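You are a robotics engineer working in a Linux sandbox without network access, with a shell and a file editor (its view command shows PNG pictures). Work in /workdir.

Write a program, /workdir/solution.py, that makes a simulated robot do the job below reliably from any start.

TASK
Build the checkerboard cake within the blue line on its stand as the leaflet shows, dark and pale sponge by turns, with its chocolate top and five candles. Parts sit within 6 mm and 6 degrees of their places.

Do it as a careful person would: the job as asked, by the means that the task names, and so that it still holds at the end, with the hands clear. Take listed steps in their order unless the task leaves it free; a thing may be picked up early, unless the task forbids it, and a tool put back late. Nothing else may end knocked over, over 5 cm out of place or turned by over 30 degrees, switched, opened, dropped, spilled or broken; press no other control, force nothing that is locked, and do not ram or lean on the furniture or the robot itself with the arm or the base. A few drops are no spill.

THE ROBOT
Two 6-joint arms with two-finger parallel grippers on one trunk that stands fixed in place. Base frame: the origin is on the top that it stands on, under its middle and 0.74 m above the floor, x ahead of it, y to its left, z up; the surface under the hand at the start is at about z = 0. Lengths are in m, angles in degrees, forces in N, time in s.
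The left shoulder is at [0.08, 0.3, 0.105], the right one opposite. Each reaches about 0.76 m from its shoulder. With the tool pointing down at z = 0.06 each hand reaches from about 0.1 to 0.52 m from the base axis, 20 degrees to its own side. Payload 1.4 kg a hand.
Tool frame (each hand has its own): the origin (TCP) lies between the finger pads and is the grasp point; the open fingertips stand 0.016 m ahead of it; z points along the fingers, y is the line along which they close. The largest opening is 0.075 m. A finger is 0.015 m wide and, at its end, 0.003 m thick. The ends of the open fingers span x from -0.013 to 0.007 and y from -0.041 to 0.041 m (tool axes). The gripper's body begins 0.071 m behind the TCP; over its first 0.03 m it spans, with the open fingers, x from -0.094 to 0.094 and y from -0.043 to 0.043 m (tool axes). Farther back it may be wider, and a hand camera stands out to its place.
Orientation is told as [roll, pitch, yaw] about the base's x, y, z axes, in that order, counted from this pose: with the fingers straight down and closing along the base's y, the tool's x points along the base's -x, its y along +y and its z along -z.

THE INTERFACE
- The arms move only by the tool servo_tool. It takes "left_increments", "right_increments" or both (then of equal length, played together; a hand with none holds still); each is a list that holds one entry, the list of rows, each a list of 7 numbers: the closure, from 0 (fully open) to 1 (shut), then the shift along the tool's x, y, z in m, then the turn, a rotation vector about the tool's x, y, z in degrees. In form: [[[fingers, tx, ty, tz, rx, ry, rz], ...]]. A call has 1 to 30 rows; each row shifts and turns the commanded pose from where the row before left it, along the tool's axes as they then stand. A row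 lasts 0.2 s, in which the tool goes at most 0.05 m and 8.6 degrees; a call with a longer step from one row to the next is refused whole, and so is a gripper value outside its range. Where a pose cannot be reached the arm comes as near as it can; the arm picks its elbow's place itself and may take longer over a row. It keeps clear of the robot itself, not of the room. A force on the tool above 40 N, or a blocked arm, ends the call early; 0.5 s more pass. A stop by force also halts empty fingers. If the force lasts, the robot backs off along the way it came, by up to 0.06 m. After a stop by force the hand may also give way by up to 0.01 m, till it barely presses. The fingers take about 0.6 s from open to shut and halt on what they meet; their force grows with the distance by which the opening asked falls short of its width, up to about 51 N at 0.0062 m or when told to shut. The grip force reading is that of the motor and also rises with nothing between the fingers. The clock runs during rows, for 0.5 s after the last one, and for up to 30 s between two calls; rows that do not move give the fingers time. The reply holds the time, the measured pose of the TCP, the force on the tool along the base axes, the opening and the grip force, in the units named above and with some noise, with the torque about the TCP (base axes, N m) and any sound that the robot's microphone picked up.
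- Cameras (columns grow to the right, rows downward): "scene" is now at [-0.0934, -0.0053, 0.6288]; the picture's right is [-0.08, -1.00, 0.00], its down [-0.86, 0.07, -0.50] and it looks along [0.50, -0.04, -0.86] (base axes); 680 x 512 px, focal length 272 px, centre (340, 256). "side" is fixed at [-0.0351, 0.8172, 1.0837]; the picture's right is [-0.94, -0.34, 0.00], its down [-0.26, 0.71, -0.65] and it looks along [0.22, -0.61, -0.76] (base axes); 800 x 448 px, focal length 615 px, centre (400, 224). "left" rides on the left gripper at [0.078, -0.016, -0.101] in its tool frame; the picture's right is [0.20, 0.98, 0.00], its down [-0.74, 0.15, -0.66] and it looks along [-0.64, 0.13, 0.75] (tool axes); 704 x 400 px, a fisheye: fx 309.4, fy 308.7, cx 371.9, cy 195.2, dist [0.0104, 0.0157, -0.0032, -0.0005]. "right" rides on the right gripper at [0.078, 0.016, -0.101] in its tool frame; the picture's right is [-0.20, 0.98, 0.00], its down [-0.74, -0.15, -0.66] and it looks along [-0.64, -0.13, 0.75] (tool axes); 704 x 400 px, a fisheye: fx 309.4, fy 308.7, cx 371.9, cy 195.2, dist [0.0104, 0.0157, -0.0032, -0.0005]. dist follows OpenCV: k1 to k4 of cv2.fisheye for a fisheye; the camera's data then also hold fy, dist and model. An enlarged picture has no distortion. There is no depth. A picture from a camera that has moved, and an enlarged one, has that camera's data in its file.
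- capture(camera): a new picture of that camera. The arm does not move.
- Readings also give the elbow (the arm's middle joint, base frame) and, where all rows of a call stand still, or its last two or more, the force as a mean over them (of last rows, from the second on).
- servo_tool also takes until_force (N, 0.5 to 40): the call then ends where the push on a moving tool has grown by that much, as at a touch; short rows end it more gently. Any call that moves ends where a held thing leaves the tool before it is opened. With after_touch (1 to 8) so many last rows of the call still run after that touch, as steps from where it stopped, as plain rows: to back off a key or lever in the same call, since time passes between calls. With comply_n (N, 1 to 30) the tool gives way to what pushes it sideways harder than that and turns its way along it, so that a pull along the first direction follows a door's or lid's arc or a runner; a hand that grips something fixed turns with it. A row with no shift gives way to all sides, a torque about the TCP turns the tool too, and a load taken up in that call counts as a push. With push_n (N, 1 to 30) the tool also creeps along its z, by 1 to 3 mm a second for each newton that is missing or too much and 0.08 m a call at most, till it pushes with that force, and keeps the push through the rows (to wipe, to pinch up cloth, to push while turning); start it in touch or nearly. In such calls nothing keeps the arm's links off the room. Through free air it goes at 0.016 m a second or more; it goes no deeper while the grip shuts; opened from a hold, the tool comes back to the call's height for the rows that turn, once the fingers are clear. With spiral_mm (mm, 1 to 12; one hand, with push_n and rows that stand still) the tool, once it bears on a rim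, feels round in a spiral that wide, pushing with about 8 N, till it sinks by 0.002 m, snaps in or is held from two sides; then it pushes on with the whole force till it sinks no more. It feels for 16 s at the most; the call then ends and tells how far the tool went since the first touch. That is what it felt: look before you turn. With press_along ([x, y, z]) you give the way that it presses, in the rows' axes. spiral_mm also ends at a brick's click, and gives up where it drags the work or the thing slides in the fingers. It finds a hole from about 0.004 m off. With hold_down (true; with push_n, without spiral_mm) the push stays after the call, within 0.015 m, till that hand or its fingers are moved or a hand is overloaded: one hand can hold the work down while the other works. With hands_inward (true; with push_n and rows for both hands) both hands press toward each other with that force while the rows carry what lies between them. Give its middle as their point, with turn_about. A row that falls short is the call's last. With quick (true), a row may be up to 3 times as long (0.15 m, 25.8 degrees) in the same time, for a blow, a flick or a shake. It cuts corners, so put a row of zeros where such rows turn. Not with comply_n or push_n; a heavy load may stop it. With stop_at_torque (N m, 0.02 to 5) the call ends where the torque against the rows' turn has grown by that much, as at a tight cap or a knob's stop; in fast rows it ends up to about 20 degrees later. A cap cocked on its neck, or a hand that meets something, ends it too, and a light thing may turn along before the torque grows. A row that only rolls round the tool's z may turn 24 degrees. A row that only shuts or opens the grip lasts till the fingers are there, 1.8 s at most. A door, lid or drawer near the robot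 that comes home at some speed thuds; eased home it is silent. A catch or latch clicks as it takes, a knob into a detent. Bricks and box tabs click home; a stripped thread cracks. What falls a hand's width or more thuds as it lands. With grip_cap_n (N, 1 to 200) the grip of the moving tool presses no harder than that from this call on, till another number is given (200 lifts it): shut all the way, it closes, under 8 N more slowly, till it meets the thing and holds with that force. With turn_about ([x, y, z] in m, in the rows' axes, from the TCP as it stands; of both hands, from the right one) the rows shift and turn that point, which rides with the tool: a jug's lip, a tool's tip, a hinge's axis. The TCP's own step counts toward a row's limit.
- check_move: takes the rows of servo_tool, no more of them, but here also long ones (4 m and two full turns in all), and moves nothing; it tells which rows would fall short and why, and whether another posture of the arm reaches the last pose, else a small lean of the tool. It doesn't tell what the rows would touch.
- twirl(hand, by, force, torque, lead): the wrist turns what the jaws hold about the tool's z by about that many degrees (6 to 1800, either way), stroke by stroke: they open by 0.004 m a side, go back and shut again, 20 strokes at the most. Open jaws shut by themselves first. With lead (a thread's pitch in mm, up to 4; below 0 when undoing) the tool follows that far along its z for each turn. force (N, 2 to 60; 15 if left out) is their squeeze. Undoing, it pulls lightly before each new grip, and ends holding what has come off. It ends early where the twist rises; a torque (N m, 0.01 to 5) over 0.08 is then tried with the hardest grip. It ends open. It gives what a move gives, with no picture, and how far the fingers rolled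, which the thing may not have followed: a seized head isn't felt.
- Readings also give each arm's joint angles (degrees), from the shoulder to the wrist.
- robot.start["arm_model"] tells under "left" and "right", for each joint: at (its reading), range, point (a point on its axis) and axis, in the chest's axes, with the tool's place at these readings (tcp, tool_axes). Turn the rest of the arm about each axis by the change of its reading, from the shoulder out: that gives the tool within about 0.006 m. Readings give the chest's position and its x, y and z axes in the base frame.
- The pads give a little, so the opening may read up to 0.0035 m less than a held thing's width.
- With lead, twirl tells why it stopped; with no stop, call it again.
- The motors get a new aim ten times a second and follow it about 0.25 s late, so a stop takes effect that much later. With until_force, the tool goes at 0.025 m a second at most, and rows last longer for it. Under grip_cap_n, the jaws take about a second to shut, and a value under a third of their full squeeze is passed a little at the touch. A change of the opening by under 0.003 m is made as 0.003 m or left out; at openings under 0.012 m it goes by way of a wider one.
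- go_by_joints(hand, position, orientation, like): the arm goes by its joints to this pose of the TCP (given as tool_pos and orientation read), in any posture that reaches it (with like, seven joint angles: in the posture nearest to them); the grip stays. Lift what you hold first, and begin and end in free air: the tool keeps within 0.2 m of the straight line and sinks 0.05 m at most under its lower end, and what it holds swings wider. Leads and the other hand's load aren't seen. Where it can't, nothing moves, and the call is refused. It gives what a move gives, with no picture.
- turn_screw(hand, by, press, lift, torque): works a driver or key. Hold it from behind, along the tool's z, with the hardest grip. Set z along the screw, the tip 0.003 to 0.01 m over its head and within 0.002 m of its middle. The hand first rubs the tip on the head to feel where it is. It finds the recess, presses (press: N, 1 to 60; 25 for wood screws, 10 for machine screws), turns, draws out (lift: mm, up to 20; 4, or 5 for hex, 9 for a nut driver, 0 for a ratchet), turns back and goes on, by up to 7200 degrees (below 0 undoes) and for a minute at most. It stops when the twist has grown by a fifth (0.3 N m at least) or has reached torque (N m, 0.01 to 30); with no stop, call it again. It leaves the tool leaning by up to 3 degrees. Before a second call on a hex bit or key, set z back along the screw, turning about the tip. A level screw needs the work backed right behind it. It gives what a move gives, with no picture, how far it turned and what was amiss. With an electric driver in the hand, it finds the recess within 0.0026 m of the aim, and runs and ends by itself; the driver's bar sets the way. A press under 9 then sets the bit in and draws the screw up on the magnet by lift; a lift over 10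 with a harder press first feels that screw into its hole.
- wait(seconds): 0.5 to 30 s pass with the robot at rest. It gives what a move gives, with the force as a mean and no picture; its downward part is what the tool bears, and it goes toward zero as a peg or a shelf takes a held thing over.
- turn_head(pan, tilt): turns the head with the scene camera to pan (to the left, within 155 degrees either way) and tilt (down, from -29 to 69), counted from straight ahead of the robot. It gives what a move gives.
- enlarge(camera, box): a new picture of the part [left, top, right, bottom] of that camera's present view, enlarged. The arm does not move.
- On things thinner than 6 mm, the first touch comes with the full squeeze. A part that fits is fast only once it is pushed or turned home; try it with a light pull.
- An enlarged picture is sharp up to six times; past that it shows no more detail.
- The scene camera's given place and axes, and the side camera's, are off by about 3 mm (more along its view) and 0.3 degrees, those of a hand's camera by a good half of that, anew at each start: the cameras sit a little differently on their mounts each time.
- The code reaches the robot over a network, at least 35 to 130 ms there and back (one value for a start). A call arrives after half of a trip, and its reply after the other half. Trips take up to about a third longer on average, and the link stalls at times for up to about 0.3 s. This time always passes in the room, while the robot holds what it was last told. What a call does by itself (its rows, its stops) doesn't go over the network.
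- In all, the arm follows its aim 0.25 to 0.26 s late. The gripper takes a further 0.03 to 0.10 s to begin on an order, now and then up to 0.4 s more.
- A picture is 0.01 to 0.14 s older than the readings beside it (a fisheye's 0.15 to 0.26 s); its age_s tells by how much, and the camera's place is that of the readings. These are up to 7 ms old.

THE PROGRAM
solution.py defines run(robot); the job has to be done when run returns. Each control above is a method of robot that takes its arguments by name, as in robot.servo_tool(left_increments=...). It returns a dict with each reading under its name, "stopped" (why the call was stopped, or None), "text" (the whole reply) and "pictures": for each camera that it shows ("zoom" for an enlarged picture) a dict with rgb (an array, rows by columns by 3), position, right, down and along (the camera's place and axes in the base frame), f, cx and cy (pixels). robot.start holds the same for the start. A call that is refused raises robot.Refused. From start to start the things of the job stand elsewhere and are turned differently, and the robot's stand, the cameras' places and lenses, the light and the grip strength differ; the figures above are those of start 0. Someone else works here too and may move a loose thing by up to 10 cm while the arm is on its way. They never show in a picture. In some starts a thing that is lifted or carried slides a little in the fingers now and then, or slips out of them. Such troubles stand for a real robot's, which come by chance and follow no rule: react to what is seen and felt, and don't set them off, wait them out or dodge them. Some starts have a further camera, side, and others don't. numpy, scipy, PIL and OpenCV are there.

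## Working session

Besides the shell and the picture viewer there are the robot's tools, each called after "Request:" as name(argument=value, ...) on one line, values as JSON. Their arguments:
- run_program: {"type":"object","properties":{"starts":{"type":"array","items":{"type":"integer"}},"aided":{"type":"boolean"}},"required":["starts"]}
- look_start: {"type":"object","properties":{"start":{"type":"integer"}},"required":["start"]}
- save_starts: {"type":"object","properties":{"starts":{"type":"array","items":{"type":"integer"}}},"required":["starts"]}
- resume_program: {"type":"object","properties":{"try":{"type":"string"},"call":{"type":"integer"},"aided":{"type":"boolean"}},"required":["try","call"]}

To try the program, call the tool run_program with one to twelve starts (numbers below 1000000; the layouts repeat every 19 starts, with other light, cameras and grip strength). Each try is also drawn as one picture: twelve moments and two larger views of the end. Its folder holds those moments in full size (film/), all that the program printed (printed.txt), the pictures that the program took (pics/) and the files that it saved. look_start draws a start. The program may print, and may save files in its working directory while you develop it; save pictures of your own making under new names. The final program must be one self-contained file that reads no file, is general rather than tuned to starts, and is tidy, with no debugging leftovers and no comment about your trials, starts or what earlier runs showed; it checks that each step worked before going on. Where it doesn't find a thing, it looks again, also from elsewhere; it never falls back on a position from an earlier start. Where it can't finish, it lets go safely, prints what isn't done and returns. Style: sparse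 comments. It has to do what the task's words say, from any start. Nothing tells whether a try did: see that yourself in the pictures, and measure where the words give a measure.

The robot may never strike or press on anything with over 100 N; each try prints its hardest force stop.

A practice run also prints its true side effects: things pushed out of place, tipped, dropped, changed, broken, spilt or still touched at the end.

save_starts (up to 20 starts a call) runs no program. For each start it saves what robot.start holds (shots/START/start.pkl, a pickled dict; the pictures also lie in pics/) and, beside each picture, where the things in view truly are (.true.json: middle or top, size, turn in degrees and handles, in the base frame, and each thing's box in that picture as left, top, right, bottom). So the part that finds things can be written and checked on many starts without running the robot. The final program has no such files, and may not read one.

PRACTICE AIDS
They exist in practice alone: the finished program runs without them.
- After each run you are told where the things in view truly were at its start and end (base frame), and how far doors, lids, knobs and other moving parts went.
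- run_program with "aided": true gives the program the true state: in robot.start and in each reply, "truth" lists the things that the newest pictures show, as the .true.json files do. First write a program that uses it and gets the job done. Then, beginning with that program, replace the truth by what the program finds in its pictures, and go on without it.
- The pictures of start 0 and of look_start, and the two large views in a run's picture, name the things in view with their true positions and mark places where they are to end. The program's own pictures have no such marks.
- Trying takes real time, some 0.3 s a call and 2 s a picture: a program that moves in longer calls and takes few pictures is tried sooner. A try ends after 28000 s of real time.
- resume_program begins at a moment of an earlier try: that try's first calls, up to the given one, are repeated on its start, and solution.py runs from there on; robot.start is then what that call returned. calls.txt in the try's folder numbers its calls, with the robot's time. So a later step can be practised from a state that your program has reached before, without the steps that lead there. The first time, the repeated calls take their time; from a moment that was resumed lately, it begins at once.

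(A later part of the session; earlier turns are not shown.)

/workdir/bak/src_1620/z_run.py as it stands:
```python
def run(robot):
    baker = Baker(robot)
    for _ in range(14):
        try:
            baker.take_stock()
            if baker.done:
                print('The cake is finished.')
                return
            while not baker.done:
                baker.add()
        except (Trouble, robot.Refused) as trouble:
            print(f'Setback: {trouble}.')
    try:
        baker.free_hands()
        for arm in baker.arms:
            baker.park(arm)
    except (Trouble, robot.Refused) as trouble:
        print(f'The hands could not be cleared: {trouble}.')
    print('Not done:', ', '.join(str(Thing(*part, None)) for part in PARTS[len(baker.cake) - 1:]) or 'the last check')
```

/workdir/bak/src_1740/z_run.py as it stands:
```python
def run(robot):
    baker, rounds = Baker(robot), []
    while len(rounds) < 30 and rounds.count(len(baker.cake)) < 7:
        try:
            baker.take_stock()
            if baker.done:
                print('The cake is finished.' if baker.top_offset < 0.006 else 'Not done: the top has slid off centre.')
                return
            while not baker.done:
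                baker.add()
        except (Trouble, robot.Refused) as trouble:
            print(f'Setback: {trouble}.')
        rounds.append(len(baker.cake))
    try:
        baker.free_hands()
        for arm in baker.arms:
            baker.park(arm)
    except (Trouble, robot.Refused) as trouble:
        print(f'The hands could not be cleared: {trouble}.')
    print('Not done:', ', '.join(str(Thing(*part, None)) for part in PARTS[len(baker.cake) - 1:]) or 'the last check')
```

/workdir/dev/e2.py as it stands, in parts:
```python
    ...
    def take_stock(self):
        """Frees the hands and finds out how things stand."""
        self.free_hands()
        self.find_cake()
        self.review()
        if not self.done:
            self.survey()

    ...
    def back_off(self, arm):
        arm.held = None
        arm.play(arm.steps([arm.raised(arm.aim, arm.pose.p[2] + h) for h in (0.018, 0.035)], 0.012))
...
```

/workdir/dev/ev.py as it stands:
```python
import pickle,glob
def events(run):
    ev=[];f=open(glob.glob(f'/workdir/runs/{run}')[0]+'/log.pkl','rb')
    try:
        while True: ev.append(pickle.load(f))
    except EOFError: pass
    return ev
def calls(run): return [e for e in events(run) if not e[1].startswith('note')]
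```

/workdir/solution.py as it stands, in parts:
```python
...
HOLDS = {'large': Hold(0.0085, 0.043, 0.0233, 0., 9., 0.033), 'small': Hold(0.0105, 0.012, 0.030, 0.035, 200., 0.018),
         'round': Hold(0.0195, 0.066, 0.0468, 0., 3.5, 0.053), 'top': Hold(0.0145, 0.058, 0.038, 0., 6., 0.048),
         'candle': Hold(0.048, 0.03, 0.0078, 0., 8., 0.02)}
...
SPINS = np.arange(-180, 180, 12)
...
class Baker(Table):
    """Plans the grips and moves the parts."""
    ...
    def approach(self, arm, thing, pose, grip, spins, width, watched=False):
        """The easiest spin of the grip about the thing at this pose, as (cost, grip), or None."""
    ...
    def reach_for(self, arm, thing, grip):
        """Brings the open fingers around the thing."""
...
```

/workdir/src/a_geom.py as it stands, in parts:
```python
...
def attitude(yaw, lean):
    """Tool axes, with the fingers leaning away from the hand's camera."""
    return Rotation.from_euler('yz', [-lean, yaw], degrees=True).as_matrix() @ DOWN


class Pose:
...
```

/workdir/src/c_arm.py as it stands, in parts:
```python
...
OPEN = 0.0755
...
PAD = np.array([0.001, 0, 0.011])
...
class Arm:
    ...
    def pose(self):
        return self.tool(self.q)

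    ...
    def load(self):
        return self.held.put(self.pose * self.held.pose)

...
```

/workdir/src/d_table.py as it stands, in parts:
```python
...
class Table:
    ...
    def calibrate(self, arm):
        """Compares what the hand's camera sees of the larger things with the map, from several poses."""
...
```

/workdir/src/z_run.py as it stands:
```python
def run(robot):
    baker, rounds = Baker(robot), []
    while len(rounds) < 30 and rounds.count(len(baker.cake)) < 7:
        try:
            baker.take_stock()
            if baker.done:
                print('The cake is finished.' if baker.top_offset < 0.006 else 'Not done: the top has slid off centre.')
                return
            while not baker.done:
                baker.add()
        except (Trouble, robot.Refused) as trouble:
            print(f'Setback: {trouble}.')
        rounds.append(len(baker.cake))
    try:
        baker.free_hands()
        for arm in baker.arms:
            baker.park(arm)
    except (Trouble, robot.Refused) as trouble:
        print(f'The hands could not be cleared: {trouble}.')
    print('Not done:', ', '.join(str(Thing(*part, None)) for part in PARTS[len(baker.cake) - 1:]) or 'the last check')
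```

```bash
cd /workdir; sed -n 150,386p src/b_vision.py
```

```text
def outline(thing, eye, held):
    """The thing's edges in its own axes, as (colour cue, edges). The hand shades the top of a round that it holds."""
    if thing.kind == 'stand':
        return [('line', circle(0 * UP, LINE_R, 150))]
    if thing.kind == 'top':
        knob = contour([(0, DISC_H), (KNOB_R, DISC_H), (KNOB_R, KNOB_H), (0, KNOB_H)], eye, 48)
        disc = contour([(0, 0.0013), (DISC_R, 0.0013), (DISC_R, DISC_H), (0, DISC_H)], eye, 90)
        return [('glaze', disc), ('shade', np.concatenate([circle(h, HOLE_R, 20) for h in HOLES])),
                ('knob', np.concatenate([knob, flanks(KNOB_R, np.linspace(0.008, 0.02, 6), eye)]))]
    if thing.kind == 'hole':
        return [('shade', circle(HOLE_DEPTH * UP, HOLE_R, 48))]
    if thing.kind == 'candle':
        return [('stripe', candle_edges(eye, 0 if held else SOCKET))]
    r, R = SPONGE[thing.kind]
    b, h = BEVEL, LAYER
    inner = [(r + b, h), (r, h - b), (r, b), (r + b, 0)] if r else [(0, h), (0, 0)]
    edges = contour([(R - b, 0), (R, b), (R, h - b), (R - b, h)] + inner, eye, 96)
    edges = [(thing.tone, np.concatenate([edges, flanks(R, np.linspace(0.005, h - 0.005, 5), eye)]))]
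    if held and not r:
        crease = circle(h * UP, R - b, 72)
        edges.append(('shade', crease[crease[:, 2, :2] @ unit(eye[:2]) > 0.55]))
    return edges


def find_edges(view, cue, uv, out, reach, scale):
    """Offset along `out` of the best edge near each point, and how clear it is."""
    width = np.clip(0.0026 * np.median(scale), 2.5, 12) if cue == 'line' else 2.5
    k = int(round(2 * width))
    t = np.arange(-np.ceil(reach.max() + width + 2), np.ceil(reach.max() + width + 2) + 0.1, 0.5)
    path = uv[:, None] + out[:, None] * t[:, None]
    member = gaussian_filter1d(sample(view.cue(cue), path), 1.5, axis=1)
    inside, outside = np.roll(member, k, 1), np.roll(member, -k, 1)
    if cue == 'line':
        member = gaussian_filter1d(member, 0.3 * k, axis=1)
        clear = np.clip(member - np.maximum(inside, outside), 0, 1)
        peak = member - (inside + outside) / 2
        score = clear
    else:
        clear = np.clip(inside - outside, 0, 1)
        peak = norm(gaussian_filter1d(sample(view.image, path), 1.4, axis=1, order=1))
        score = np.sqrt(peak) * (0.02 + clear)
    score = score * (abs(t) <= reach[:, None]) * np.exp(-0.5 * (t / reach[:, None]) ** 2) * view.seen(path)
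    n, i = np.arange(len(uv)), np.clip(score.argmax(1), 1, len(t) - 2)
    for _ in range(3):
        i = np.clip(i + (peak[n, i + 1] > peak[n, i]) * 1 - (peak[n, i - 1] > peak[n, i]), 1, len(t) - 2)
    a, b, c = peak[n, i - 1], peak[n, i], peak[n, i + 1]
    return t[i] + 0.25 * np.clip((a - c) / np.minimum(a - 2 * b + c, -1e-9), -2, 2), ramp(clear[n, i], 0.08, 0.4)


def backed(eye, points, things, tone):
    """Whether the first thing that is seen in the direction of each point has this tone."""
    depths = [np.full(len(points), 1e9)] + [thing.entry(eye, points) for thing in things]
    return np.array([False] + [thing.tone == tone for thing in things])[np.argmin(depths, 0)]


def match(view, things, others, reach, held=False):
    """Visible edge points of the things, each with the picture's edge that belongs to it."""
    rows, scene = [], [*things, *others]
    for thing in things:
        for cue, edges in outline(thing, thing.pose.local(view.eye), held):
            P, along, away = thing.pose.at(edges[:, 0]), edges[:, 1] @ thing.pose.R.T, edges[:, 2] @ thing.pose.R.T
            uv = view.project(P)
            shown = view.seen(uv) & (view.pose.local(P)[:, 2] > 0.02)
            for other in scene:
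                shown &= other.entry(view.eye, P) >= 1
            if cue in ('dark', 'pale', 'glaze'):
                step = unit(np.cross(along, P - view.eye))
                step *= 0.0015 * np.sign((step * away).sum(1, keepdims=True))
                shown &= ~backed(view.eye, P + step, scene, thing.tone)
                shown &= ~backed(view.eye, P - step, [other for other in scene if other is not thing], thing.tone)
            if not shown.any():
                continue
            P, along, away, uv = P[shown], along[shown], away[shown], uv[shown]
            out = unit(view.project(P + 1e-4 * along) - uv)[:, ::-1] * [1, -1]
            out *= np.sign(((view.project(P + 1e-4 * away) - uv) * out).sum(1, keepdims=True))
            scale = view.f[0] / norm(P - view.eye)
            offset, clear = find_edges(view, cue, uv, out, np.maximum(reach * scale, 1.5), scale)
            rows.append(np.c_[P, uv + out * offset[:, None], out, clear, scale])
    return np.concatenate(rows) if rows else np.zeros((0, 9))


def squashed(jaws, share):
    """The map that shrinks a soft thing to this share of its size along the line on which the jaws close."""
    return jaws * Pose(0 * UP, np.diag([1, share, 1])) * jaws.inverse()


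class Fit:
    """Moves things as one body till their edges lie on those of the pictures.

    `shift` (m) and `tilt` (degrees) say how far the first thing may be from where it was thought to be.
    A soft thing that is held in `jaws` looks squashed to about the share `squash`, which is fitted too.
    """

    def __init__(self, views, things, others=(), shift=0.01, tilt=5., reaches=COARSE, jaws=None, squash=None):
        keep_fit(self, views, things, others, shift, tilt, reaches, jaws, squash)  #dev
        start = things[0].pose
        spin = {'top': 10., 'candle': 80 * np.min(shift) / STRIPE}.get(things[0].kind, 0.01)
        sigma = np.r_[shift * np.ones(3), np.radians([tilt, tilt, spin]), 12 * np.max(shift)]
        x = np.zeros(7)
        self.things, self.squash, self.quality, self.count, self.spread = things, squash, 0., 0, np.ones(7)

        def motion(x, shown=True):
            moved = start * Pose(x[:3], turn(x[3:6])) * start.inverse()
            return squashed(jaws, squash + x[6]) * moved if squash and shown else moved

        def misses(x):
            uv = np.concatenate([view.project(motion(x).at(P)) for view, P in zip(views, points)])
            return ((uv - data[:, 3:5]) * data[:, 5:7]).sum(1)

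        for reach in reaches:
            moved = [thing.put(motion(x) * thing.pose) for thing in things]
            found = [match(view, moved, others, reach, bool(jaws)) for view in views]
            data, points = np.concatenate(found), [motion(x).local(rows[:, :3]) for rows in found]
            if len(data) < 12:
                return
            noise = np.maximum(0.5, 0.25 * reach * data[:, 8])
            for _ in range(5):
                e = misses(x)
                J = np.array([misses(x + 1e-6 * step) - e for step in np.eye(7)]).T / 1e-6
                w = data[:, 7] / (1 + (e / noise) ** 2) / (2 * noise) ** 2
                information = J.T @ (J * w[:, None]) + np.diag(sigma ** -2.)
                x = x - np.linalg.solve(information, J.T @ (w * e) + x / sigma ** 2)
        self.things, self.squash = [thing.put(motion(x, False) * thing.pose) for thing in things], squash and squash + x[6]
        good = data[:, 7] * (abs(misses(x)) < np.maximum(1., 0.0005 * data[:, 8]))
        self.quality, self.count = good.mean(), good.sum()
        self.spread = np.sqrt(np.diag(np.linalg.inv(information)))

    @property
    def pose(self):
        return self.things[0].pose


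def candidates(view, kind, tone, centre, span, foot, most=4):
    """Places on a level where the picture shows something like this thing, the best first."""
    cue, R, low, high = {'stand': ('blue', LINE_R, 0, 0), 'top': ('pink', KNOB_R, DISC_H, KNOB_H)}.get(kind) or (
        tone, SPONGE[kind][1], 0, LAYER)
    z, cell, step, band = foot + (low + high) / 2, 0.0015, 0.003, 0.005
    corner = centre[:2] - span - R - 0.05
    size = 2 * (span + R + 0.05)
    uv = view.project(ground_points(*(c + np.arange(0, size, cell) for c in corner), z))
    seen = np.float32(view.seen(uv))
    member = sample(view.cue(cue), uv) * seen
    C = ground_points(*(c + np.arange(-span, span, step) for c in centre[:2]), z)[..., :2]
    shear = (C - view.eye[:2]) / max(view.eye[2] - z, 0.02) * (high - low) / 2
    if kind == 'stand':
        member = cv2.GaussianBlur(cv2.dilate(member, np.ones((4, 4))), (0, 0), 1)
    total, shown = 0, 0
    for u in spokes(24)[:, :2]:
        rim = C + R * u + shear * np.sign(shear @ u)[..., None] - corner
        inner, outer = (((rim + k * band * u) / cell)[..., ::-1] for k in ((0, 2.5) if kind == 'stand' else (-1, 1)))
        both = sample(seen, inner) * sample(seen, outer)
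        total, shown = total + both * (sample(member, inner) - sample(member, outer)), shown + both
    score = gaussian_filter1d(gaussian_filter1d(total / np.maximum(shown, 12), 1, axis=0), 1, axis=1)
    peaks = np.argwhere((score == maximum_filter(score, 9)) & (score > 0.25))
    return sorted(((score[i, j], np.r_[C[i, j], foot]) for i, j in peaks), key=lambda c: -c[0])[:most]


def top_turn(view, pose):
    """The pose turned so that its rosettes lie on the bright spots."""
    options = [pose * Pose(0 * UP, turn(UP * np.radians(a))) for a in range(-36, 36, 3)]
    dots = np.concatenate([h + 0.008 * spokes(8) - 0.005 * UP for h in HOLES])
    uvs = [view.project(option.at(dots)) for option in options]
    return options[int(np.argmax([(sample(view.image[..., 1], uv) * view.seen(uv)).sum() for uv in uvs]))]


def detect(view, kind, tone, centre, span, feet, others=(), most=4, tilt=4.):
    """All things of this kind within `span` of `centre` that stand on one of these levels, the clearest first."""
    found = []
    for _, p in sorted((c for z in feet for c in candidates(view, kind, tone, centre, span, z, most)),
                       key=lambda c: -c[0])[:most + len(feet) - 1]:
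        pose = top_turn(view, Pose(p)) if kind == 'top' else Pose(p)
        fit = Fit([view], [Thing(kind, tone, pose)], others, 0.015, max(tilt, 10. * (kind == 'small')),
                  (0.012, 0.008, 0.005, 0.003, 0.002, 0.0015, 0.001))
        if fit.quality > 0.5 and fit.count > 30:
            found.append(fit)
    found.sort(key=lambda fit: -fit.quality)
    return [a for i, a in enumerate(found) if all(norm(a.pose.p - b.pose.p) > 0.03 for b in found[:i])]


def wound(view, pose, free):
    """The candle's pose, spun till its stripes lie on those of the picture and, if its foot is free, slid to that."""
    eye = pose.local(view.eye)
    a, z = np.meshgrid(np.arctan2(eye[1], eye[0]) + np.linspace(-0.9, 0.9, 9), np.arange(-0.012, CANDLE_L - 0.003, 0.0003))
    P = np.stack([CANDLE_R * np.cos(a), CANDLE_R * np.sin(a), z], -1)
    uv = view.project(pose.at(P))
    blue = (sample(view.cue('blue'), uv) - 0.5) * view.seen(uv)
    phase = np.angle((blue * (z > (0.004 if free else SOCKET)) * np.exp(2j * np.pi * winding(P))).sum()) / (2 * np.pi)
    gain = (blue * (abs(wrap(winding(P) - phase, 1)) < BLUE_SHARE / 2 - 0.05) * (z < 0.012)).sum(1)
    foot = z[np.cumsum(gain).argmin(), 0] * free
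    return (pose * Pose(foot * UP)).spun(180 * (foot / STRIPE - phase + BLUE_SHARE / 2))


def fit_part(views, thing, others, shift, tilt, jaws=None, squash=None, wind=True):
    if thing.kind != 'candle':
        return Fit(views, [thing], others, shift, tilt, COARSE, jaws, squash)
    pose = wound(views[-1], thing.pose, bool(jaws)) if wind else thing.pose
    return Fit(views, [thing.put(pose)], others, shift, tilt, FINE, jaws)


def upright_candles(view, centre, span, foot):
    """Upright candles whose feet are at this height, as (score, thing), the clearest first."""
    C = ground_points(*(c + np.arange(-span, span, 0.0015) for c in centre[:2]), foot)
    across = unit(np.cross(UP, C - view.eye))
    blue = cv2.GaussianBlur(view.cue('blue'), (0, 0), 1)

    def mean(heights, offset=0.):
        uv = view.project((C + offset * across)[..., None, :] + np.outer(heights, UP))
        return (sample(blue, uv) * view.seen(uv)).mean(-1)

    body = np.linspace(SOCKET, CANDLE_L, 24)
    beyond = np.r_[np.linspace(-0.006, 0.006, 4), CANDLE_L + np.linspace(0.007, 0.019, 4)]
    score = mean(body, 0.0015) + mean(body, -0.0015) - mean(body, 0.008) - mean(body, -0.008) - mean(beyond)
    score = np.minimum(score, 3 * np.minimum(mean(body[:12]), mean(body[12:])))
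    peaks = np.argwhere((score == maximum_filter(score, 25)) & (score > 0.45))
    return sorted(((score[i, j], Thing('candle', None, Pose(C[i, j]))) for i, j in peaks), key=lambda c: -c[0])


def colour_share(view, thing, others):
    """How much of the sponge's upper face has its colour in the picture."""
    r, R = SPONGE[thing.kind]
    P = thing.pose.at(np.concatenate([rho * spokes(40) + LAYER * UP for rho in np.linspace(r + 0.005, R - 0.005, 4)]))
    uv = view.project(P)
    shown = view.seen(uv) & np.all([other.entry(view.eye, P) >= 1 for other in (thing, *others)], 0)
    return 1 - ((sample(view.cue(thing.tone), uv) < 0.3) & shown).sum() / max(shown.sum(), 1)


def blue_share(view, candle):
    """How much of the candle's middle line is blue in the picture."""
    uv = view.project(candle.pose.at(np.outer(np.linspace(SOCKET, CANDLE_L, 40), UP)))
    return sample(view.cue('blue'), uv).mean()


def levelled(pose, eye, z):
    """The pose made level and slid along the line of sight to this height."""
    ray = pose.p - eye
    return Pose(pose.p + ray * (z - pose.p[2]) / ray[2], align(pose.axis, UP) @ pose.R)
```

```bash
cd /workdir/dev; cat > t47.py <<'E'
from ev import *
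import sys
C=calls(sys.argv[1]); a,b=int(sys.argv[2]),int(sys.argv[3]); side=sys.argv[4]
for n,name,kw,r in C:
    if a<=n<=b and name=='servo_tool':
        rows=kw.get(side+'_increments',[[[None]]])[0]
        print(n,len(rows),rows[0][0] and round(rows[0][0],3),kw.get('grip_cap_n'),r['clock'],r[side+'_width'],r[side+'_grip_force'],r['stopped'])
E
python3 t47.py 038_start19 225 262 right; python3 t47.py 038_start19 438 447 right;  cd ..; for d in runs/034* runs/038*; do echo $d $(grep -E "gripped" $d/notes.txt | awk '{printf "%s/%s ", $4,$5}'); done
```

```text
226 12 0.126 None 425.4 0.0658 0.1 None
227 11 0.126 None 428.1 0.0658 0.1 None
229 14 0.126 None 431.7 0.0658 0.0 None
231 4 1.0 3.5 435.1 0.0394 16.8 None
232 4 1.0 3.5 437.0 0.0338 1.4 None
233 4 1.0 3.5 438.4 0.0344 6.8 None
234 6 1.0 None 440.2 0.0344 6.4 None
236 24 1.0 None 445.8 0.0344 6.6 None
238 12 1.0 None 449.0 0.0344 6.9 None
239 11 1.0 None 451.8 0.0344 7.0 None
240 11 1.0 None 454.6 0.0344 6.0 None
244 11 1.0 None 458.9 0.0344 6.5 None
246 11 1.0 None 461.9 0.0344 6.8 None
247 11 1.0 None 464.7 0.0344 6.9 None
249 11 1.0 None 467.7 0.0344 6.9 None
250 11 1.0 None 470.5 0.0344 7.1 None
251 11 1.0 None 473.3 0.0344 6.5 None
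252 11 1.0 None 476.1 0.0344 6.5 None
254 11 1.0 None 479.1 0.0344 7.5 None
255 11 1.0 None 481.8 0.0344 6.7 None
256 11 1.0 None 484.6 0.0344 6.9 None
257 11 1.0 None 487.4 0.0344 6.7 None
259 30 1.0 None 494.2 0.0344 6.5 None
260 1 1.0 None 495.0 0.0344 6.9 None
262 4 0.298 None 496.8 0.0524 0.1 None
438 11 0.603 None 828.8 0.0312 0.1 None
441 4 1.0 8.0 832.1 0.0068 29.9 None
442 4 1.0 8.0 833.4 0.0068 30.1 None
443 6 1.0 None 835.2 0.0068 29.8 None
446 25 1.0 None 841.5 0.0068 30.3 None
runs/034_start20 19.5/5.5 29.5/0.0 40.5/3.2 19.0/6.3
runs/034_start23 18.9/6.3 27.5/0.1 40.6/2.8 19.4/4.2 27.5/0.0 29.8/0.1 40.6/3.1 19.8/5.0 32.0/0.2 40.6/3.2 33.1/2.9 7.2/11.6 7.0/19.1 7.4/5.2 7.2/11.4 7.4/5.5
runs/034_start25 20.6/4.6 27.7/0.1 41.3/2.2 21.0/3.9 27.7/0.1 41.3/2.7 20.3/5.1 31.0/0.1 40.6/2.9 32.6/3.4 6.7/24.3 6.7/43.1 7.2/11.3 7.4/5.9 7.2/9.8
runs/034_start26 19.6/5.5 31.1/0.0 40.6/2.5 20.2/7.3 28.0/0.1 40.3/3.5 20.2/5.9 19.9/6.4 30.5/0.0 40.9/2.6 31.1/5.7 7.3/6.3 6.7/42.3 7.3/10.9 7.3/5.6 7.3/9.6
runs/034_start27 20.5/4.2 28.1/0.2 40.7/2.7 20.2/5.7 28.4/0.1 40.3/2.9 20.2/5.3 20.9/4.4 26.6/0.0 40.0/3.1 36.0/2.3 34.2/1.7 6.8/22.1 7.2/9.0 6.5/42.0 7.2/10.1 7.6/5.4
runs/034_start28 19.5/6.2 30.4/0.0 40.8/2.7 20.8/4.4 29.4/0.1 40.3/3.4 20.3/7.2 30.7/0.1 40.6/3.4 34.3/1.6 33.3/2.7 6.8/33.4 7.3/9.2 6.8/32.1 7.3/9.6 7.3/6.1
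runs/034_start29 19.6/6.8 29.0/0.0 40.7/2.7 19.6/4.7
runs/034_start30 19.8/5.9 30.4/0.3 40.4/3.6 19.0/5.9 27.2/0.1 40.6/3.3 19.2/5.3 29.2/0.1 40.4/2.6 34.0/2.5 6.8/30.8 7.2/9.4 7.2/9.2 7.4/5.9 7.2/9.7
runs/034_start31 19.5/6.7 28.7/0.0 40.3/2.0 18.8/6.3
runs/034_start32 19.4/7.9 29.9/0.1 41.0/2.5 19.4/6.1
runs/034_start37 19.6/5.8 31.0/0.0 40.7/2.7 19.1/6.7 31.3/0.2 40.7/2.9 19.3/6.0 32.2/0.0 41.0/2.7 33.8/2.2 7.0/18.9 7.4/8.0 7.2/9.5 7.4/6.4 7.2/9.7
runs/034_start41 19.5/5.5 31.2/0.1 40.5/3.0 19.2/5.9 30.1/0.0 40.3/3.0 19.5/5.0 31.2/0.1 40.5/3.2 34.2/1.8 7.3/8.8 7.1/11.0 7.6/4.9 7.4/6.3 7.1/11.6
runs/038_start19 18.8/6.4 30.4/0.0 41.4/2.2 18.8/7.7 30.6/0.1 34.4/6.8 19.2/7.0 31.2/0.0 40.8/2.8 33.2/1.9 6.8/30.1 7.2/7.7 7.0/10.5 6.8/32.2 7.2/9.0 7.2/11.0 6.8/31.0
runs/038_start20 19.5/5.3 29.4/0.1 40.5/2.9 19.0/6.8 28.1/0.1 28.1/0.2 40.5/3.0 19.3/6.4 30.4/0.0 40.6/3.4 40.5/3.2 33.6/3.0 6.9/27.3 7.3/9.2 6.7/45.8 7.1/10.9 7.4/5.8
runs/038_start21 19.9/6.0 27.4/0.0 40.5/2.9 20.5/4.8 31.0/0.0 40.5/3.2 20.3/5.5 28.3/0.1 40.5/3.0 34.0/2.6 7.2/7.2 6.7/39.5 7.2/10.2 7.4/5.4 7.0/11.2
runs/038_start24 20.7/4.1 31.5/0.0 40.5/2.4 20.5/4.1 27.8/0.1 40.7/2.5 20.0/8.6 27.6/0.0 40.3/2.7 32.7/3.7 31.5/4.7 6.9/25.8 6.7/41.6 6.7/44.2 7.1/10.9 7.4/5.7
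runs/038_start29 19.4/4.8 27.7/0.0 40.9/2.4 19.8/6.6 30.8/0.1 31.0/0.1 40.3/3.4 19.1/6.4 30.2/0.1 40.7/2.8 32.2/3.7 7.4/10.1 6.8/33.2 6.7/41.1 7.0/10.4 7.4/6.4
runs/038_start31 19.1/4.6 28.4/0.0 38.6/4.9 18.8/5.9 27.4/0.0 40.6/2.5 19.1/5.9 31.0/0.0 41.3/2.5 31.4/4.7 6.9/26.5 7.3/9.1 7.6/5.9 7.3/9.5 7.6/6.0
runs/038_start32 19.8/5.4 30.2/0.0 41.0/2.5 20.2/5.9 29.5/0.1 31.0/0.2 40.7/2.8 19.4/4.2 30.6/0.1 40.7/2.7 31.0/5.3 7.2/9.4 7.2/9.7 7.2/9.1 7.6/5.3 7.2/9.3
runs/038_start33 20.4/6.4 27.3/0.1 40.1/3.4 20.8/4.9 28.1/0.1 40.7/2.4 20.4/6.9 31.0/0.0 40.1/3.2 35.4/3.0 6.9/22.0 7.3/8.4 6.8/32.2 7.3/9.0 7.4/6.2
runs/038_start34 20.3/8.4 29.4/0.0 38.1/5.4 20.3/7.1 31.1/0.0 40.3/3.1 20.6/5.2 28.0/0.0 40.3/3.2 33.3/2.5 7.3/9.1 7.3/5.8 7.3/9.1 7.3/5.3 6.6/41.8
runs/038_start35 21.1/4.8 28.3/0.1 40.8/2.6 20.6/5.2 30.0/0.2 40.3/3.1 20.9/6.1 28.6/0.1 40.3/3.0 34.8/1.6 34.1/1.7 6.7/41.7 6.7/39.7 7.2/10.3 7.4/5.2 6.7/41.3
runs/038_start36 20.5/7.2 31.0/0.0 40.6/2.4 19.8/5.9 27.6/0.0 40.3/3.1 20.5/6.6 27.6/0.2 40.9/2.4 33.2/4.0 7.1/16.2 7.4/6.3 7.1/11.8 7.4/6.3 7.1/11.0
runs/038_start39 19.3/5.5 29.8/0.1 40.9/2.9 19.3/6.1
```

```bash
cd /workdir; ls bak; grep -n "'round': Hold" bak/*/e_baker.py | cut -c1-140; for d in runs/02[5-9]* runs/03[0-3]*; do [ -f $d/notes.txt ] && echo $d $(grep -o "'round': Hold([^)]*)" $d/solution.py) $(grep -E "gripped" $d/notes.txt | awk '$4>35{printf "%s/%s ", $4,$5}'); done | cut -c1-200
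```

```text
src_1223
src_1335
src_1430
src_1620
src_1740
bak/src_1223/e_baker.py:7:         'round': Hold(0.0195, 0.066, 0.0468, 0., 5., 0.053), 'top': Hold(0.0125, 0.058, 0.0388, 0., 6., 0.048),
bak/src_1335/e_baker.py:7:         'round': Hold(0.0195, 0.066, 0.0468, 0.0382, 6., 0.053), 'top': Hold(0.0125, 0.058, 0.0388, 0., 6., 0.048
bak/src_1430/e_baker.py:7:         'round': Hold(0.0195, 0.066, 0.0468, 0.0382, 6., 0.053), 'top': Hold(0.0125, 0.058, 0.0388, 0., 6., 0.048
bak/src_1620/e_baker.py:7:         'round': Hold(0.0195, 0.066, 0.0468, 0.0385, 200., 0.053), 'top': Hold(0.0145, 0.058, 0.038, 0., 6., 0.04
bak/src_1740/e_baker.py:7:         'round': Hold(0.0195, 0.066, 0.0468, 0., 3.5, 0.053), 'top': Hold(0.0145, 0.058, 0.038, 0., 6., 0.048),
runs/025_start15 'round': Hold(0.0195, 0.066, 0.0468, 0., 5., 0.053)
runs/026_start0 'round': Hold(0.0195, 0.066, 0.0468, 0., 5., 0.053) 36.5/6.4 38.1/4.2 38.4/3.9 38.7/4.1
runs/026_start14 'round': Hold(0.0195, 0.066, 0.0468, 0., 5., 0.053) 38.4/5.3 37.9/6.3
runs/026_start3 'round': Hold(0.0195, 0.066, 0.0468, 0., 5., 0.053) 37.7/6.2 37.7/6.0 39.5/3.9 40.3/3.2
runs/026_start8 'round': Hold(0.0195, 0.066, 0.0468, 0., 5., 0.053) 37.6/5.7 36.9/7.2 36.5/7.3 38.4/4.9 38.4/5.2 35.3/5.8
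runs/027_start0 'round': Hold(0.0195, 0.066, 0.0468, 0.0382, 6., 0.053) 37.8/1.0 39.4/3.4 38.1/0.2
runs/027_start1 'round': Hold(0.0195, 0.066, 0.0468, 0.0382, 6., 0.053) 36.7/6.3
runs/027_start11 'round': Hold(0.0195, 0.066, 0.0468, 0.0382, 6., 0.053) 38.6/4.6
runs/027_start13 'round': Hold(0.0195, 0.066, 0.0468, 0.0382, 6., 0.053) 37.6/6.0
runs/027_start14 'round': Hold(0.0195, 0.066, 0.0468, 0.0382, 6., 0.053) 39.4/3.8 37.9/5.8 39.4/4.1
runs/027_start17 'round': Hold(0.0195, 0.066, 0.0468, 0.0382, 6., 0.053) 37.0/7.3 39.0/4.6 37.5/0.3
runs/027_start2 'round': Hold(0.0195, 0.066, 0.0468, 0.0382, 6., 0.053)
runs/027_start3 'round': Hold(0.0195, 0.066, 0.0468, 0.0382, 6., 0.053) 38.0/0.9 38.5/6.1 39.3/3.6 38.5/3.4
runs/027_start5 'round': Hold(0.0195, 0.066, 0.0468, 0.0382, 6., 0.053) 38.4/4.3 37.8/0.5 37.5/6.6
runs/027_start7 'round': Hold(0.0195, 0.066, 0.0468, 0.0382, 6., 0.053) 36.5/6.5 38.3/5.2 39.4/4.1
runs/027_start8 'round': Hold(0.0195, 0.066, 0.0468, 0.0382, 6., 0.053) 38.8/4.3 39.5/3.3 37.2/7.1 35.3/2.9
runs/027_start9 'round': Hold(0.0195, 0.066, 0.0468, 0.0382, 6., 0.053) 38.6/4.2
runs/028_start1 'round': Hold(0.0195, 0.066, 0.0468, 0.0382, 6., 0.053)
runs/028_start11 'round': Hold(0.0195, 0.066, 0.0468, 0.0382, 6., 0.053)
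runs/028_start13 'round': Hold(0.0195, 0.066, 0.0468, 0.0382, 6., 0.053)
runs/029_start0 'round': Hold(0.0195, 0.066, 0.0468, 0.0385, 200., 0.053) 38.4/0.7 36.8/6.6 36.8/7.3
runs/029_start1 'round': Hold(0.0195, 0.066, 0.0468, 0.0385, 200., 0.053) 37.3/5.8
runs/029_start11 'round': Hold(0.0195, 0.066, 0.0468, 0.0385, 200., 0.053) 37.3/5.7 38.1/3.6
runs/029_start12 'round': Hold(0.0195, 0.066, 0.0468, 0.0385, 200., 0.053) 38.2/5.3 37.6/6.2 38.2/5.3
runs/029_start13 'round': Hold(0.0195, 0.066, 0.0468, 0.0385, 200., 0.053) 38.2/4.8
runs/029_start17 'round': Hold(0.0195, 0.066, 0.0468, 0.0385, 200., 0.053) 37.0/7.3 38.5/3.1 37.5/12.4
runs/029_start2 'round': Hold(0.0195, 0.066, 0.0468, 0.0385, 200., 0.053) 37.3/6.6 37.6/6.3 37.3/7.1 36.0/1.8
runs/029_start3 'round': Hold(0.0195, 0.066, 0.0468, 0.0385, 200., 0.053) 38.5/0.8 36.7/7.8 38.2/0.6
runs/029_start4 'round': Hold(0.0195, 0.066, 0.0468, 0.0385, 200., 0.053)
runs/029_start5 'round': Hold(0.0195, 0.066, 0.0468, 0.0385, 200., 0.053) 37.8/5.4 37.5/5.8 37.8/4.3
runs/029_start7 'round': Hold(0.0195, 0.066, 0.0468, 0.0385, 200., 0.053) 38.3/1.5
runs/029_start9 'round': Hold(0.0195, 0.066, 0.0468, 0.0385, 200., 0.053) 38.2/1.3 38.7/0.1 38.6/0.4
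runs/030_start0 'round': Hold(0.0195, 0.066, 0.0468, 0.0385, 200., 0.053)
runs/030_start3 'round': Hold(0.0195, 0.066, 0.0468, 0.0385, 200., 0.053)
runs/030_start7 'round': Hold(0.0195, 0.066, 0.0468, 0.0385, 200., 0.053)
runs/030_start9 'round': Hold(0.0195, 0.066, 0.0468, 0.0385, 200., 0.053)
runs/031_start9 'round': Hold(0.0195, 0.066, 0.0468, 0., 3.5, 0.053)
runs/032_start9 'round': Hold(0.0195, 0.066, 0.0468, 0., 3.5, 0.053)
runs/033_start9 'round': Hold(0.0195, 0.066, 0.0468, 0., 3.5, 0.053)
```

```bash
cd /workdir/dev; cat > t48.py <<'E'
from ev import *
import sys,glob,os
for cap in (3.5,9.,6.):
  print('cap',cap)
  for d in sorted(glob.glob('/workdir/runs/03[48]*')):
    C=calls(os.path.basename(d)); out=[]; prev=None; clock=0
    for n,name,kw,r in C:
        if name=='servo_tool' and kw.get('grip_cap_n')==cap:
            side='left' if 'left_increments' in kw else 'right'
            out.append((' ' if prev==n-1 else ' | ')+'%.1f/%.1f'%(r[side+'_width']*1e3,r[side+'_grip_force'])+('' if prev==n-1 else '(%.1f)'%(r['clock']-clock))); prev=n
        clock=r.get('clock',clock)
    print(d[-7:],''.join(out))
E
python3 t48.py | cut -c1-200
```

```text
cap 3.5
start20  | 40.5/3.2(2.9) 40.5/3.2
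start23  | 40.6/2.9(2.9) 40.6/2.8 | 40.6/3.2(2.9) 40.6/3.1 | 40.6/3.1(3.0) 40.6/3.2
start25  | 41.3/2.4(2.9) 41.3/2.2 | 41.3/2.2(2.9) 41.3/2.7 | 40.8/2.8(2.7) 40.6/2.9
start26  | 40.6/2.8(3.0) 40.6/2.5 | 40.3/3.6(3.0) 40.3/3.5 | 40.9/2.1(2.8) 40.9/2.6
start27  | 40.7/2.7(2.8) 40.7/2.7 | 40.3/2.8(2.9) 40.3/2.9 | 40.0/3.8(2.8) 40.0/3.1
start28  | 40.8/2.9(2.9) 40.8/2.7 | 40.3/3.2(2.9) 40.3/3.4 | 40.6/3.0(2.9) 40.6/3.4
start29  | 40.7/3.2(3.0) 40.7/2.7
start30  | 40.4/2.6(3.0) 40.4/3.6 | 40.6/2.6(3.0) 40.6/3.3 | 40.4/3.0(3.0) 40.4/2.6
start31  | 40.3/3.5(3.0) 40.3/2.0
start32  | 41.0/2.3(2.7) 41.0/2.5
start37  | 40.7/2.8(3.0) 40.7/2.7 | 40.5/2.7(2.9) 40.7/2.9 | 41.0/2.2(2.8) 41.0/2.7
start41  | 40.5/2.9(2.9) 40.5/3.0 | 40.3/3.9(2.9) 40.3/3.0 | 40.5/3.1(2.9) 40.5/3.2
start19  | 41.4/2.4(2.8) 41.4/2.2 | 39.4/16.8(3.4) 33.8/1.4 34.4/6.8 | 40.8/2.8(2.9) 40.8/2.8
start20  | 40.5/3.3(2.9) 40.5/2.9 | 40.5/3.1(2.9) 40.5/3.0 | 40.5/2.8(2.9) 40.6/3.4 | 40.5/3.6(3.1) 40.5/3.2
start21  | 40.5/3.1(3.0) 40.5/2.9 | 40.5/2.8(3.0) 40.5/3.2 | 40.5/3.0(3.0) 40.5/3.0
start24  | 40.5/2.6(3.0) 40.5/2.4 | 40.7/2.4(3.0) 40.7/2.5 | 40.3/2.9(3.0) 40.3/2.7
start29  | 40.9/2.8(3.0) 40.9/2.4 | 40.3/3.3(3.0) 40.3/3.4 | 40.7/3.2(3.0) 40.7/2.8
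start31  | 38.6/4.3(3.0) 38.6/4.9 | 40.6/2.1(3.0) 40.6/2.5 | 41.3/2.3(3.2) 41.3/2.5
start32  | 41.0/2.4(2.9) 41.0/2.5 | 40.7/2.8(2.9) 40.7/2.8 | 40.7/2.5(2.9) 40.7/2.7
start33  | 40.1/2.8(2.9) 40.1/3.4 | 40.7/2.8(2.9) 40.7/2.4 | 40.1/2.8(2.9) 40.1/3.2
start34  | 37.8/4.7(3.4) 38.1/5.4 | 40.3/3.0(2.9) 40.3/3.1 | 40.3/3.1(2.9) 40.3/3.2
start35  | 40.8/3.1(2.9) 40.8/2.6 | 40.3/3.4(2.9) 40.3/3.1 | 40.3/3.0(2.8) 40.3/3.0
start36  | 40.6/2.9(3.2) 40.6/2.4 | 40.3/3.4(3.0) 40.3/3.1 | 40.9/2.4(3.1) 40.9/2.4
start39  | 40.9/2.2(2.7) 40.9/2.9
cap 9.0
start20  | 20.3/4.2(3.4) 19.5/5.5 | 20.0/4.6(3.4) 19.0/6.3
start23  | 19.7/5.7(3.7) 18.9/6.3 | 19.5/5.8(3.7) 19.4/4.2 | 21.0/4.5(2.9) 19.8/5.0
start25  | 21.9/3.8(2.9) 20.6/5.1 20.6/4.6 | 21.8/9.5(3.3) 21.0/3.9 | 21.6/3.9(3.3) 20.3/5.2 20.3/5.1
start26  | 20.4/4.2(3.5) 19.6/5.5 | 21.0/6.0(3.6) 20.2/7.3 | 21.0/4.1(3.5) 20.2/5.9 | 21.0/5.9(3.3) 19.9/6.4
start27  | 21.6/9.6(3.2) 20.5/4.2 | 21.6/7.4(3.5) 20.2/7.0 20.2/5.7 | 20.9/9.2(3.5) 20.2/5.3 | 21.6/8.3(3.4) 20.9/4.4
start28  | 20.5/4.7(3.5) 19.5/6.2 | 21.1/5.8(3.5) 20.8/4.4 | 21.3/5.8(3.5) 20.3/7.2
start29  | 20.5/5.2(3.5) 19.6/6.8 | 20.2/7.8(3.3) 19.6/4.7
start30  | 21.0/5.4(2.8) 19.8/5.9 | 20.0/4.5(3.6) 19.0/5.9 | 20.2/4.3(3.4) 19.2/5.3
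start31  | 20.5/5.2(3.5) 19.5/6.7 | 19.8/4.0(3.5) 18.8/6.3
start32  | 20.5/7.4(3.2) 19.4/7.9 | 20.5/3.9(3.4) 19.4/6.1
start37  | 20.7/4.5(3.5) 19.6/5.8 | 20.0/5.0(3.6) 19.1/6.7 | 20.3/5.0(3.4) 19.3/6.0
start41  | 20.4/4.3(3.4) 19.5/5.5 | 20.2/5.0(3.4) 19.2/5.9 | 20.6/4.5(3.4) 19.5/5.0
start19  | 20.0/7.5(3.4) 18.8/6.4 | 19.6/6.0(3.7) 18.8/7.7 | 21.2/6.0(2.7) 19.8/5.3 19.2/7.0
start20  | 20.4/4.7(3.5) 19.5/5.3 | 19.9/4.9(3.4) 19.0/6.8 | 20.3/4.8(3.6) 19.3/6.4
start21  | 21.7/8.7(3.2) 20.1/7.1 19.9/6.0 | 21.7/4.8(3.4) 20.5/4.8 | 21.3/5.3(3.4) 20.3/5.5
start24  | 20.9/5.7(3.5) 20.7/4.1 | 21.9/4.7(3.0) 20.5/4.5 20.5/4.1 | 21.2/6.9(3.7) 20.0/8.6
start29  | 19.8/17.1(3.3) 19.4/4.8 | 20.3/10.5(4.0) 19.8/6.6 | 20.2/5.3(3.5) 19.1/6.4
start31  | 19.5/6.3(3.6) 19.1/4.6 | 19.1/9.2(3.6) 18.8/5.9 | 20.5/6.0(3.5) 19.1/6.8 19.1/5.9
start32  | 20.2/6.2(3.6) 19.8/5.4 | 20.9/3.9(3.4) 20.2/5.9 | 19.8/6.5(3.6) 19.4/4.2
start33  | 21.3/4.6(3.4) 20.4/6.4 | 21.9/4.2(3.4) 20.8/4.9 | 21.5/4.9(3.2) 20.4/6.9
start34  | 21.0/5.6(3.4) 20.3/8.4 | 21.0/5.4(3.4) 20.3/7.1 | 21.7/4.3(3.4) 20.6/5.2
start35  | 22.1/7.6(3.2) 21.1/4.8 | 21.6/10.1(3.1) 20.6/5.2 | 21.8/4.7(3.2) 20.9/6.1
start36  | 21.4/6.9(3.4) 20.5/7.2 | 21.4/7.2(3.7) 20.1/6.6 19.8/5.9 | 21.7/7.5(3.7) 20.5/6.6
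start39  | 20.3/4.2(3.4) 19.3/5.5 | 20.3/4.1(3.3) 19.3/6.1
cap 6.0
start20 
start23  | 33.4/4.4(3.5) 33.1/2.9
start25  | 35.4/1.7(3.2) 32.6/3.5 32.6/3.4
start26  | 34.7/2.4(3.5) 31.4/16.5 31.1/5.7
start27  | 36.7/3.9(2.7) 36.0/2.3 | 34.6/2.8(3.4) 34.2/1.7
start28  | 34.6/3.3(3.6) 34.3/1.6 | 33.8/17.5(3.5) 33.3/2.7
start29 
start30  | 34.0/2.4(3.6) 34.0/2.5
start31 
start32 
start37  | 34.0/2.4(3.5) 33.8/2.2
start41  | 34.4/3.0(3.7) 34.2/1.8
start19  | 33.6/3.9(3.3) 33.2/1.9
start20  | 33.7/3.2(3.3) 33.6/3.0
start21  | 34.8/3.2(3.6) 34.0/2.6
start24  | 33.1/18.3(3.7) 32.7/3.7 | 32.9/13.2(3.6) 31.5/4.2 31.5/4.7
start29  | 35.3/1.8(3.5) 32.0/3.5 32.2/3.7
start31  | 35.0/18.2(3.7) 31.4/4.7 31.4/4.7
start32  | 32.4/1.2(3.5) 31.0/5.5 31.0/5.3
start33  | 35.4/2.4(3.4) 35.4/3.0
start34  | 33.6/0.5(3.2) 33.3/2.5
start35  | 37.2/3.9(2.7) 34.8/2.5 34.8/1.6 | 34.1/1.9(3.4) 34.1/1.7
start36  | 33.5/13.2(3.7) 33.2/4.0
start39 
```

```bash
cd /workdir; grep -l "broken" runs/*/printed.txt runs/*/calls.txt 2>/dev/null | head; cat > dev/x_grip.py <<'E'
@guarded
def run(robot):
    b = Baker(robot); arm = b.arms[0]
    b.take_stock(); b.calibrate(arm)
    thing = min((t for t in b.loose if t.kind == 'round'), key=lambda t: t.pose.p[0])
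    grip = Pose([0, 0, HOLDS['round'].height], attitude(0, 12)) * Pose(-PAD)
    grip = b.approach(arm, thing, thing.pose, grip, SPINS, 0.066)[1]
    b.reach_for(arm, thing, grip)
    def jaw(width, cap, n=4):
        t = robot_clock[0]
        r = robot.servo_tool(right_increments=[[[float(1 - width / OPEN), 0, 0, 0, 0, 0, 0]] * n], grip_cap_n=cap)
        robot_clock[0] = r['clock']
        return r['right_width'] * 1e3, r['right_grip_force'], r['clock'] - t
    robot_clock = [0]
    schemes = {'S0': [(0., 3.5)], 'pos43': [(0.043, 200.), (0., 3.5)], 'floor36': [(0.036, 3.5)], 'cap2': [(0., 2.)], 'cap1.2+3.5': [(0., 1.2), (0., 3.5)]}
    out = {k: [] for k in schemes}
    for name, steps in schemes.items():
        for k in range(36):
            jaw(0.056, 200., 6)
            out[name].append([jaw(*s) for s in steps] + [jaw(*steps[-1], 3)])
    jaw(0.056, 200.); b.back_off(arm)
    pickle.dump(out, open('grip.pkl', 'wb'))
E
python3 build.py x_grip
```

```text
x_grip 1623 lines
```

Request:
run_program(starts=[19,21], aided=true)

```text
start 19: the program ran to its end; ended at 62 s after 34 calls; force stops 0; side effects: none; picture: runs/039_start19/film.png
truly, at the start (base frame, m): cake stand middle [0.417, -0.07, 0.034], turned -90.0 degrees; chocolate sponge round middle [0.312, -0.23, 0.027], turned -90.0 degrees; small vanilla sponge ring middle [0.241, -0.476, 0.027], turned 3.0 degrees; large chocolate sponge ring middle [0.454, 0.29, 0.027], turned -90.0 degrees; vanilla sponge round middle [0.397, -0.253, 0.027], turned 139.0 degrees; small chocolate sponge ring middle [0.22, -0.331, 0.027], turned 63.0 degrees; large vanilla sponge ring middle [0.29, 0.29, 0.027], turned -90.0 degrees; chocolate sponge round middle [0.479, -0.214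, 0.027], turned 159.0 degrees; small vanilla sponge ring middle [0.292, 0.13, 0.027], turned -90.0 degrees; large chocolate sponge ring middle [0.452, 0.125, 0.027], turned -90.0 degrees; chocolate cake top middle [0.442, -0.4, 0.026], turned -90.0 degrees; birthday candle middle [0.244, 0.01, 0.054], turned -90.0 degrees; birthday candle middle [0.244, -0.035, 0.054], turned -90.0 degrees; birthday candle middle [0.244, -0.08, 0.054], turned -90.0 degrees; birthday candle middle [0.244, -0.125, 0.054], turned -90.0 degrees; birthday candle middle [0.244, -0.17, 0.054], turned -90.0 degrees
truly, at the end (base frame, m): cake stand middle [0.357, -0.012, 0.034], turned -88.0 degrees; chocolate sponge round middle [0.312, -0.23, 0.027], turned -90.0 degrees; small vanilla sponge ring middle [0.241, -0.476, 0.027], turned 3.0 degrees; large chocolate sponge ring middle [0.454, 0.29, 0.027], turned -90.0 degrees; vanilla sponge round middle [0.397, -0.253, 0.027], turned 139.0 degrees; small chocolate sponge ring middle [0.22, -0.331, 0.027], turned 63.0 degrees; large vanilla sponge ring middle [0.29, 0.29, 0.027], turned -90.0 degrees; chocolate sponge round middle [0.479, -0.214, 0.027], turned 159.0 degrees; small vanilla sponge ring middle [0.292, 0.13, 0.027], turned -90.0 degrees; large chocolate sponge ring middle [0.452, 0.125, 0.027], turned -90.0 degrees; chocolate cake top middle [0.442, -0.4, 0.026], turned -90.0 degrees; birthday candle middle [0.244, 0.01, 0.054], turned -90.0 degrees; birthday candle middle [0.244, -0.035, 0.054], turned -90.0 degrees; birthday candle middle [0.244, -0.08, 0.054], turned -90.0 degrees; birthday candle middle [0.244, -0.125, 0.054], turned -90.0 degrees; birthday candle middle [0.244, -0.17, 0.054], turned -90.0 degrees
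CRASH Trouble('the stand has been moved') 1172

start 21: the program ran to its end; ended at 1201 s after 650 calls; force stops 0; side effects: sponge core0 broken; picture: runs/039_start21/film.png
truly, at the start (base frame, m): cake stand middle [0.416, -0.23, 0.034], turned -90.0 degrees; chocolate sponge round middle [0.31, -0.389, 0.027], turned -90.0 degrees; small vanilla sponge ring middle [0.214, -0.625, 0.027], turned -96.0 degrees; large chocolate sponge ring middle [0.454, 0.13, 0.027], turned -90.0 degrees; vanilla sponge round middle [0.395, -0.389, 0.027], turned -90.0 degrees; small chocolate sponge ring middle [0.221, -0.487, 0.027], turned -84.0 degrees; large vanilla sponge ring middle [0.29, 0.131, 0.027], turned -90.0 degrees; chocolate sponge round middle [0.48, -0.39, 0.027], turned -90.0 degrees; small vanilla sponge ring middle [0.291, -0.029, 0.027], turned -90.0 degrees; large chocolate sponge ring middle [0.451, -0.035, 0.027], turned -90.0 degrees; chocolate cake top middle [0.44, -0.56, 0.026], turned -90.0 degrees; birthday candle middle [0.243, -0.149, 0.054], turned -90.0 degrees; birthday candle middle [0.243, -0.194, 0.054], turned -90.0 degrees; birthday candle middle [0.243, -0.239, 0.054], turned -90.0 degrees; birthday candle middle [0.243, -0.284, 0.054], turned -90.0 degrees; birthday candle middle [0.243, -0.329, 0.054], turned -90.0 degrees
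truly, at the end (base frame, m): cake stand middle [0.416, -0.23, 0.034], turned -90.0 degrees; chocolate sponge round middle [0.315, -0.392, 0.027], turned -87.0 degrees; small vanilla sponge ring middle [0.214, -0.625, 0.027], turned -96.0 degrees; large chocolate sponge ring middle [0.454, 0.13, 0.027], turned -90.0 degrees; vanilla sponge round middle [0.395, -0.389, 0.027], turned -90.0 degrees; small chocolate sponge ring middle [0.221, -0.487, 0.027], turned -84.0 degrees; large vanilla sponge ring middle [0.29, 0.131, 0.027], turned -90.0 degrees; chocolate sponge round middle [0.48, -0.39, 0.027], turned -90.0 degrees; small vanilla sponge ring middle [0.291, -0.029, 0.027], turned -90.0 degrees; large chocolate sponge ring middle [0.451, -0.035, 0.027], turned -90.0 degrees; chocolate cake top middle [0.44, -0.56, 0.026], turned -90.0 degrees; birthday candle middle [0.243, -0.149, 0.054], turned -90.0 degrees; birthday candle middle [0.243, -0.194, 0.054], turned -90.0 degrees; birthday candle middle [0.243, -0.239, 0.054], turned -90.0 degrees; birthday candle middle [0.243, -0.284, 0.054], turned -90.0 degrees; birthday candle middle [0.243, -0.329, 0.054], turned -90.0 degrees
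```

```bash
cd /workdir; cat > dev/t49.py <<'E'
import pickle,sys,glob,numpy as np
np.set_printoptions(precision=1,suppress=True,linewidth=220)
for f in sorted(glob.glob(f'/workdir/runs/{sys.argv[1]}*/grip.pkl')):
  out=pickle.load(open(f,'rb')); print(f)
  for k,v in out.items():
    v=np.array(v); print(k,'median',np.median(v,0).ravel(), 'sd',v[:,-1].std(0))
    for i in np.argsort(v[:,:,0].min(1))[:4]: print('     ',i,v[i].ravel())
    print('   loosest',v[np.argmin(v[:,-1,1])].ravel(), ' longest',v[np.argmax(v[:,-2,2])].ravel())
E
python3 dev/t49.py 039
```

```text
/workdir/runs/039_start21/grip.pkl
S0 median [40.3  3.2  2.2 40.3  3.2  1.2] sd [1.  0.8 0. ]
      1 [38.2  6.4  2.5 37.8  5.8  1.2]
      13 [38.2  6.1  2.5 38.   5.2  1.2]
      8 [38.4  6.3  2.6 38.2  5.8  1.1]
      32 [39.3  3.4  2.7 39.3  3.9  1.2]
   loosest [40.7  2.4  2.5 40.7  2.1  1.2]  longest [40.5  4.   2.7 40.3  3.4  1.3]
pos43 median [42.8  0.2  1.6 36.8  2.9  1.6 36.3  3.   1.2] sd [2.  1.3 0.2]
      19 [43.1  0.   1.6 33.8  9.5  2.1 33.3  6.9  1.7]
      23 [42.9  0.1  1.6 35.3 13.9  2.2 33.6  6.4  1.2]
      20 [43.1  0.   1.6 37.4 19.5  2.1 34.6  4.5  1.2]
      7 [42.9  1.1  1.6 35.3 16.3  2.3 34.8  6.7  1.8]
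   loosest [43.1  0.5  6.2 39.5  2.1  1.4 39.5  1.3  1.2]  longest [43.1  0.   1.6 36.3  1.9  2.4 36.3  2.1  1.3]
floor36 median [35.5  2.5  2.2 35.5  2.3  1.2] sd [0.6 0.8 0.2]
      4 [29.8 18.3  2.5 35.9  3.   1.7]
      31 [33.6  4.2  2.4 36.3  0.2  1.7]
      0 [35.   4.5  2.5 34.8  4.2  1.2]
      19 [35.   1.9  2.  35.2  2.7  1.3]
   loosest [36.7  2.6  2.2 35.5  0.1  0.7]  longest [36.3  3.2  2.8 35.9  2.4  1.2]
cap2 median [35.5  2.   2.6 35.4  2.2  1.2] sd [1.8 0.9 0.1]
      26 [30.8  6.8  3.2 30.   6.4  1.7]
      23 [35.9  1.2  3.3 31.9  4.3  1.2]
      16 [33.1  3.3  3.1 32.9  3.2  1.2]
      27 [32.9  3.1  2.7 32.9  2.8  1.2]
   loosest [35.3  1.1  2.6 35.3  1.2  1.2]  longest [35.9  1.2  3.3 31.9  4.3  1.2]
cap1.2+3.5 median [34.6  1.9  2.8 31.1  3.6  1.4 31.2  3.8  1.2] sd [2.1 1.4 0.1]
      31 [34.   1.7  2.9 27.  15.4  1.9 28.3  5.1  1.2]
      14 [33.6  1.9  2.8 27.7  3.6  1.9 28.5  7.3  1.2]
      11 [37.   2.2  2.6 28.7 14.6  1.9 28.5  7.2  1.7]
      20 [34.4  3.   2.8 29.1  6.8  2.  28.9  6.   1.2]
   loosest [35.5  2.2  3.  34.4  1.7  1.4 34.4  1.9  1.2]  longest [33.6  1.9  2.8 31.2  2.9  2.3 31.2  3.3  1.2]
```

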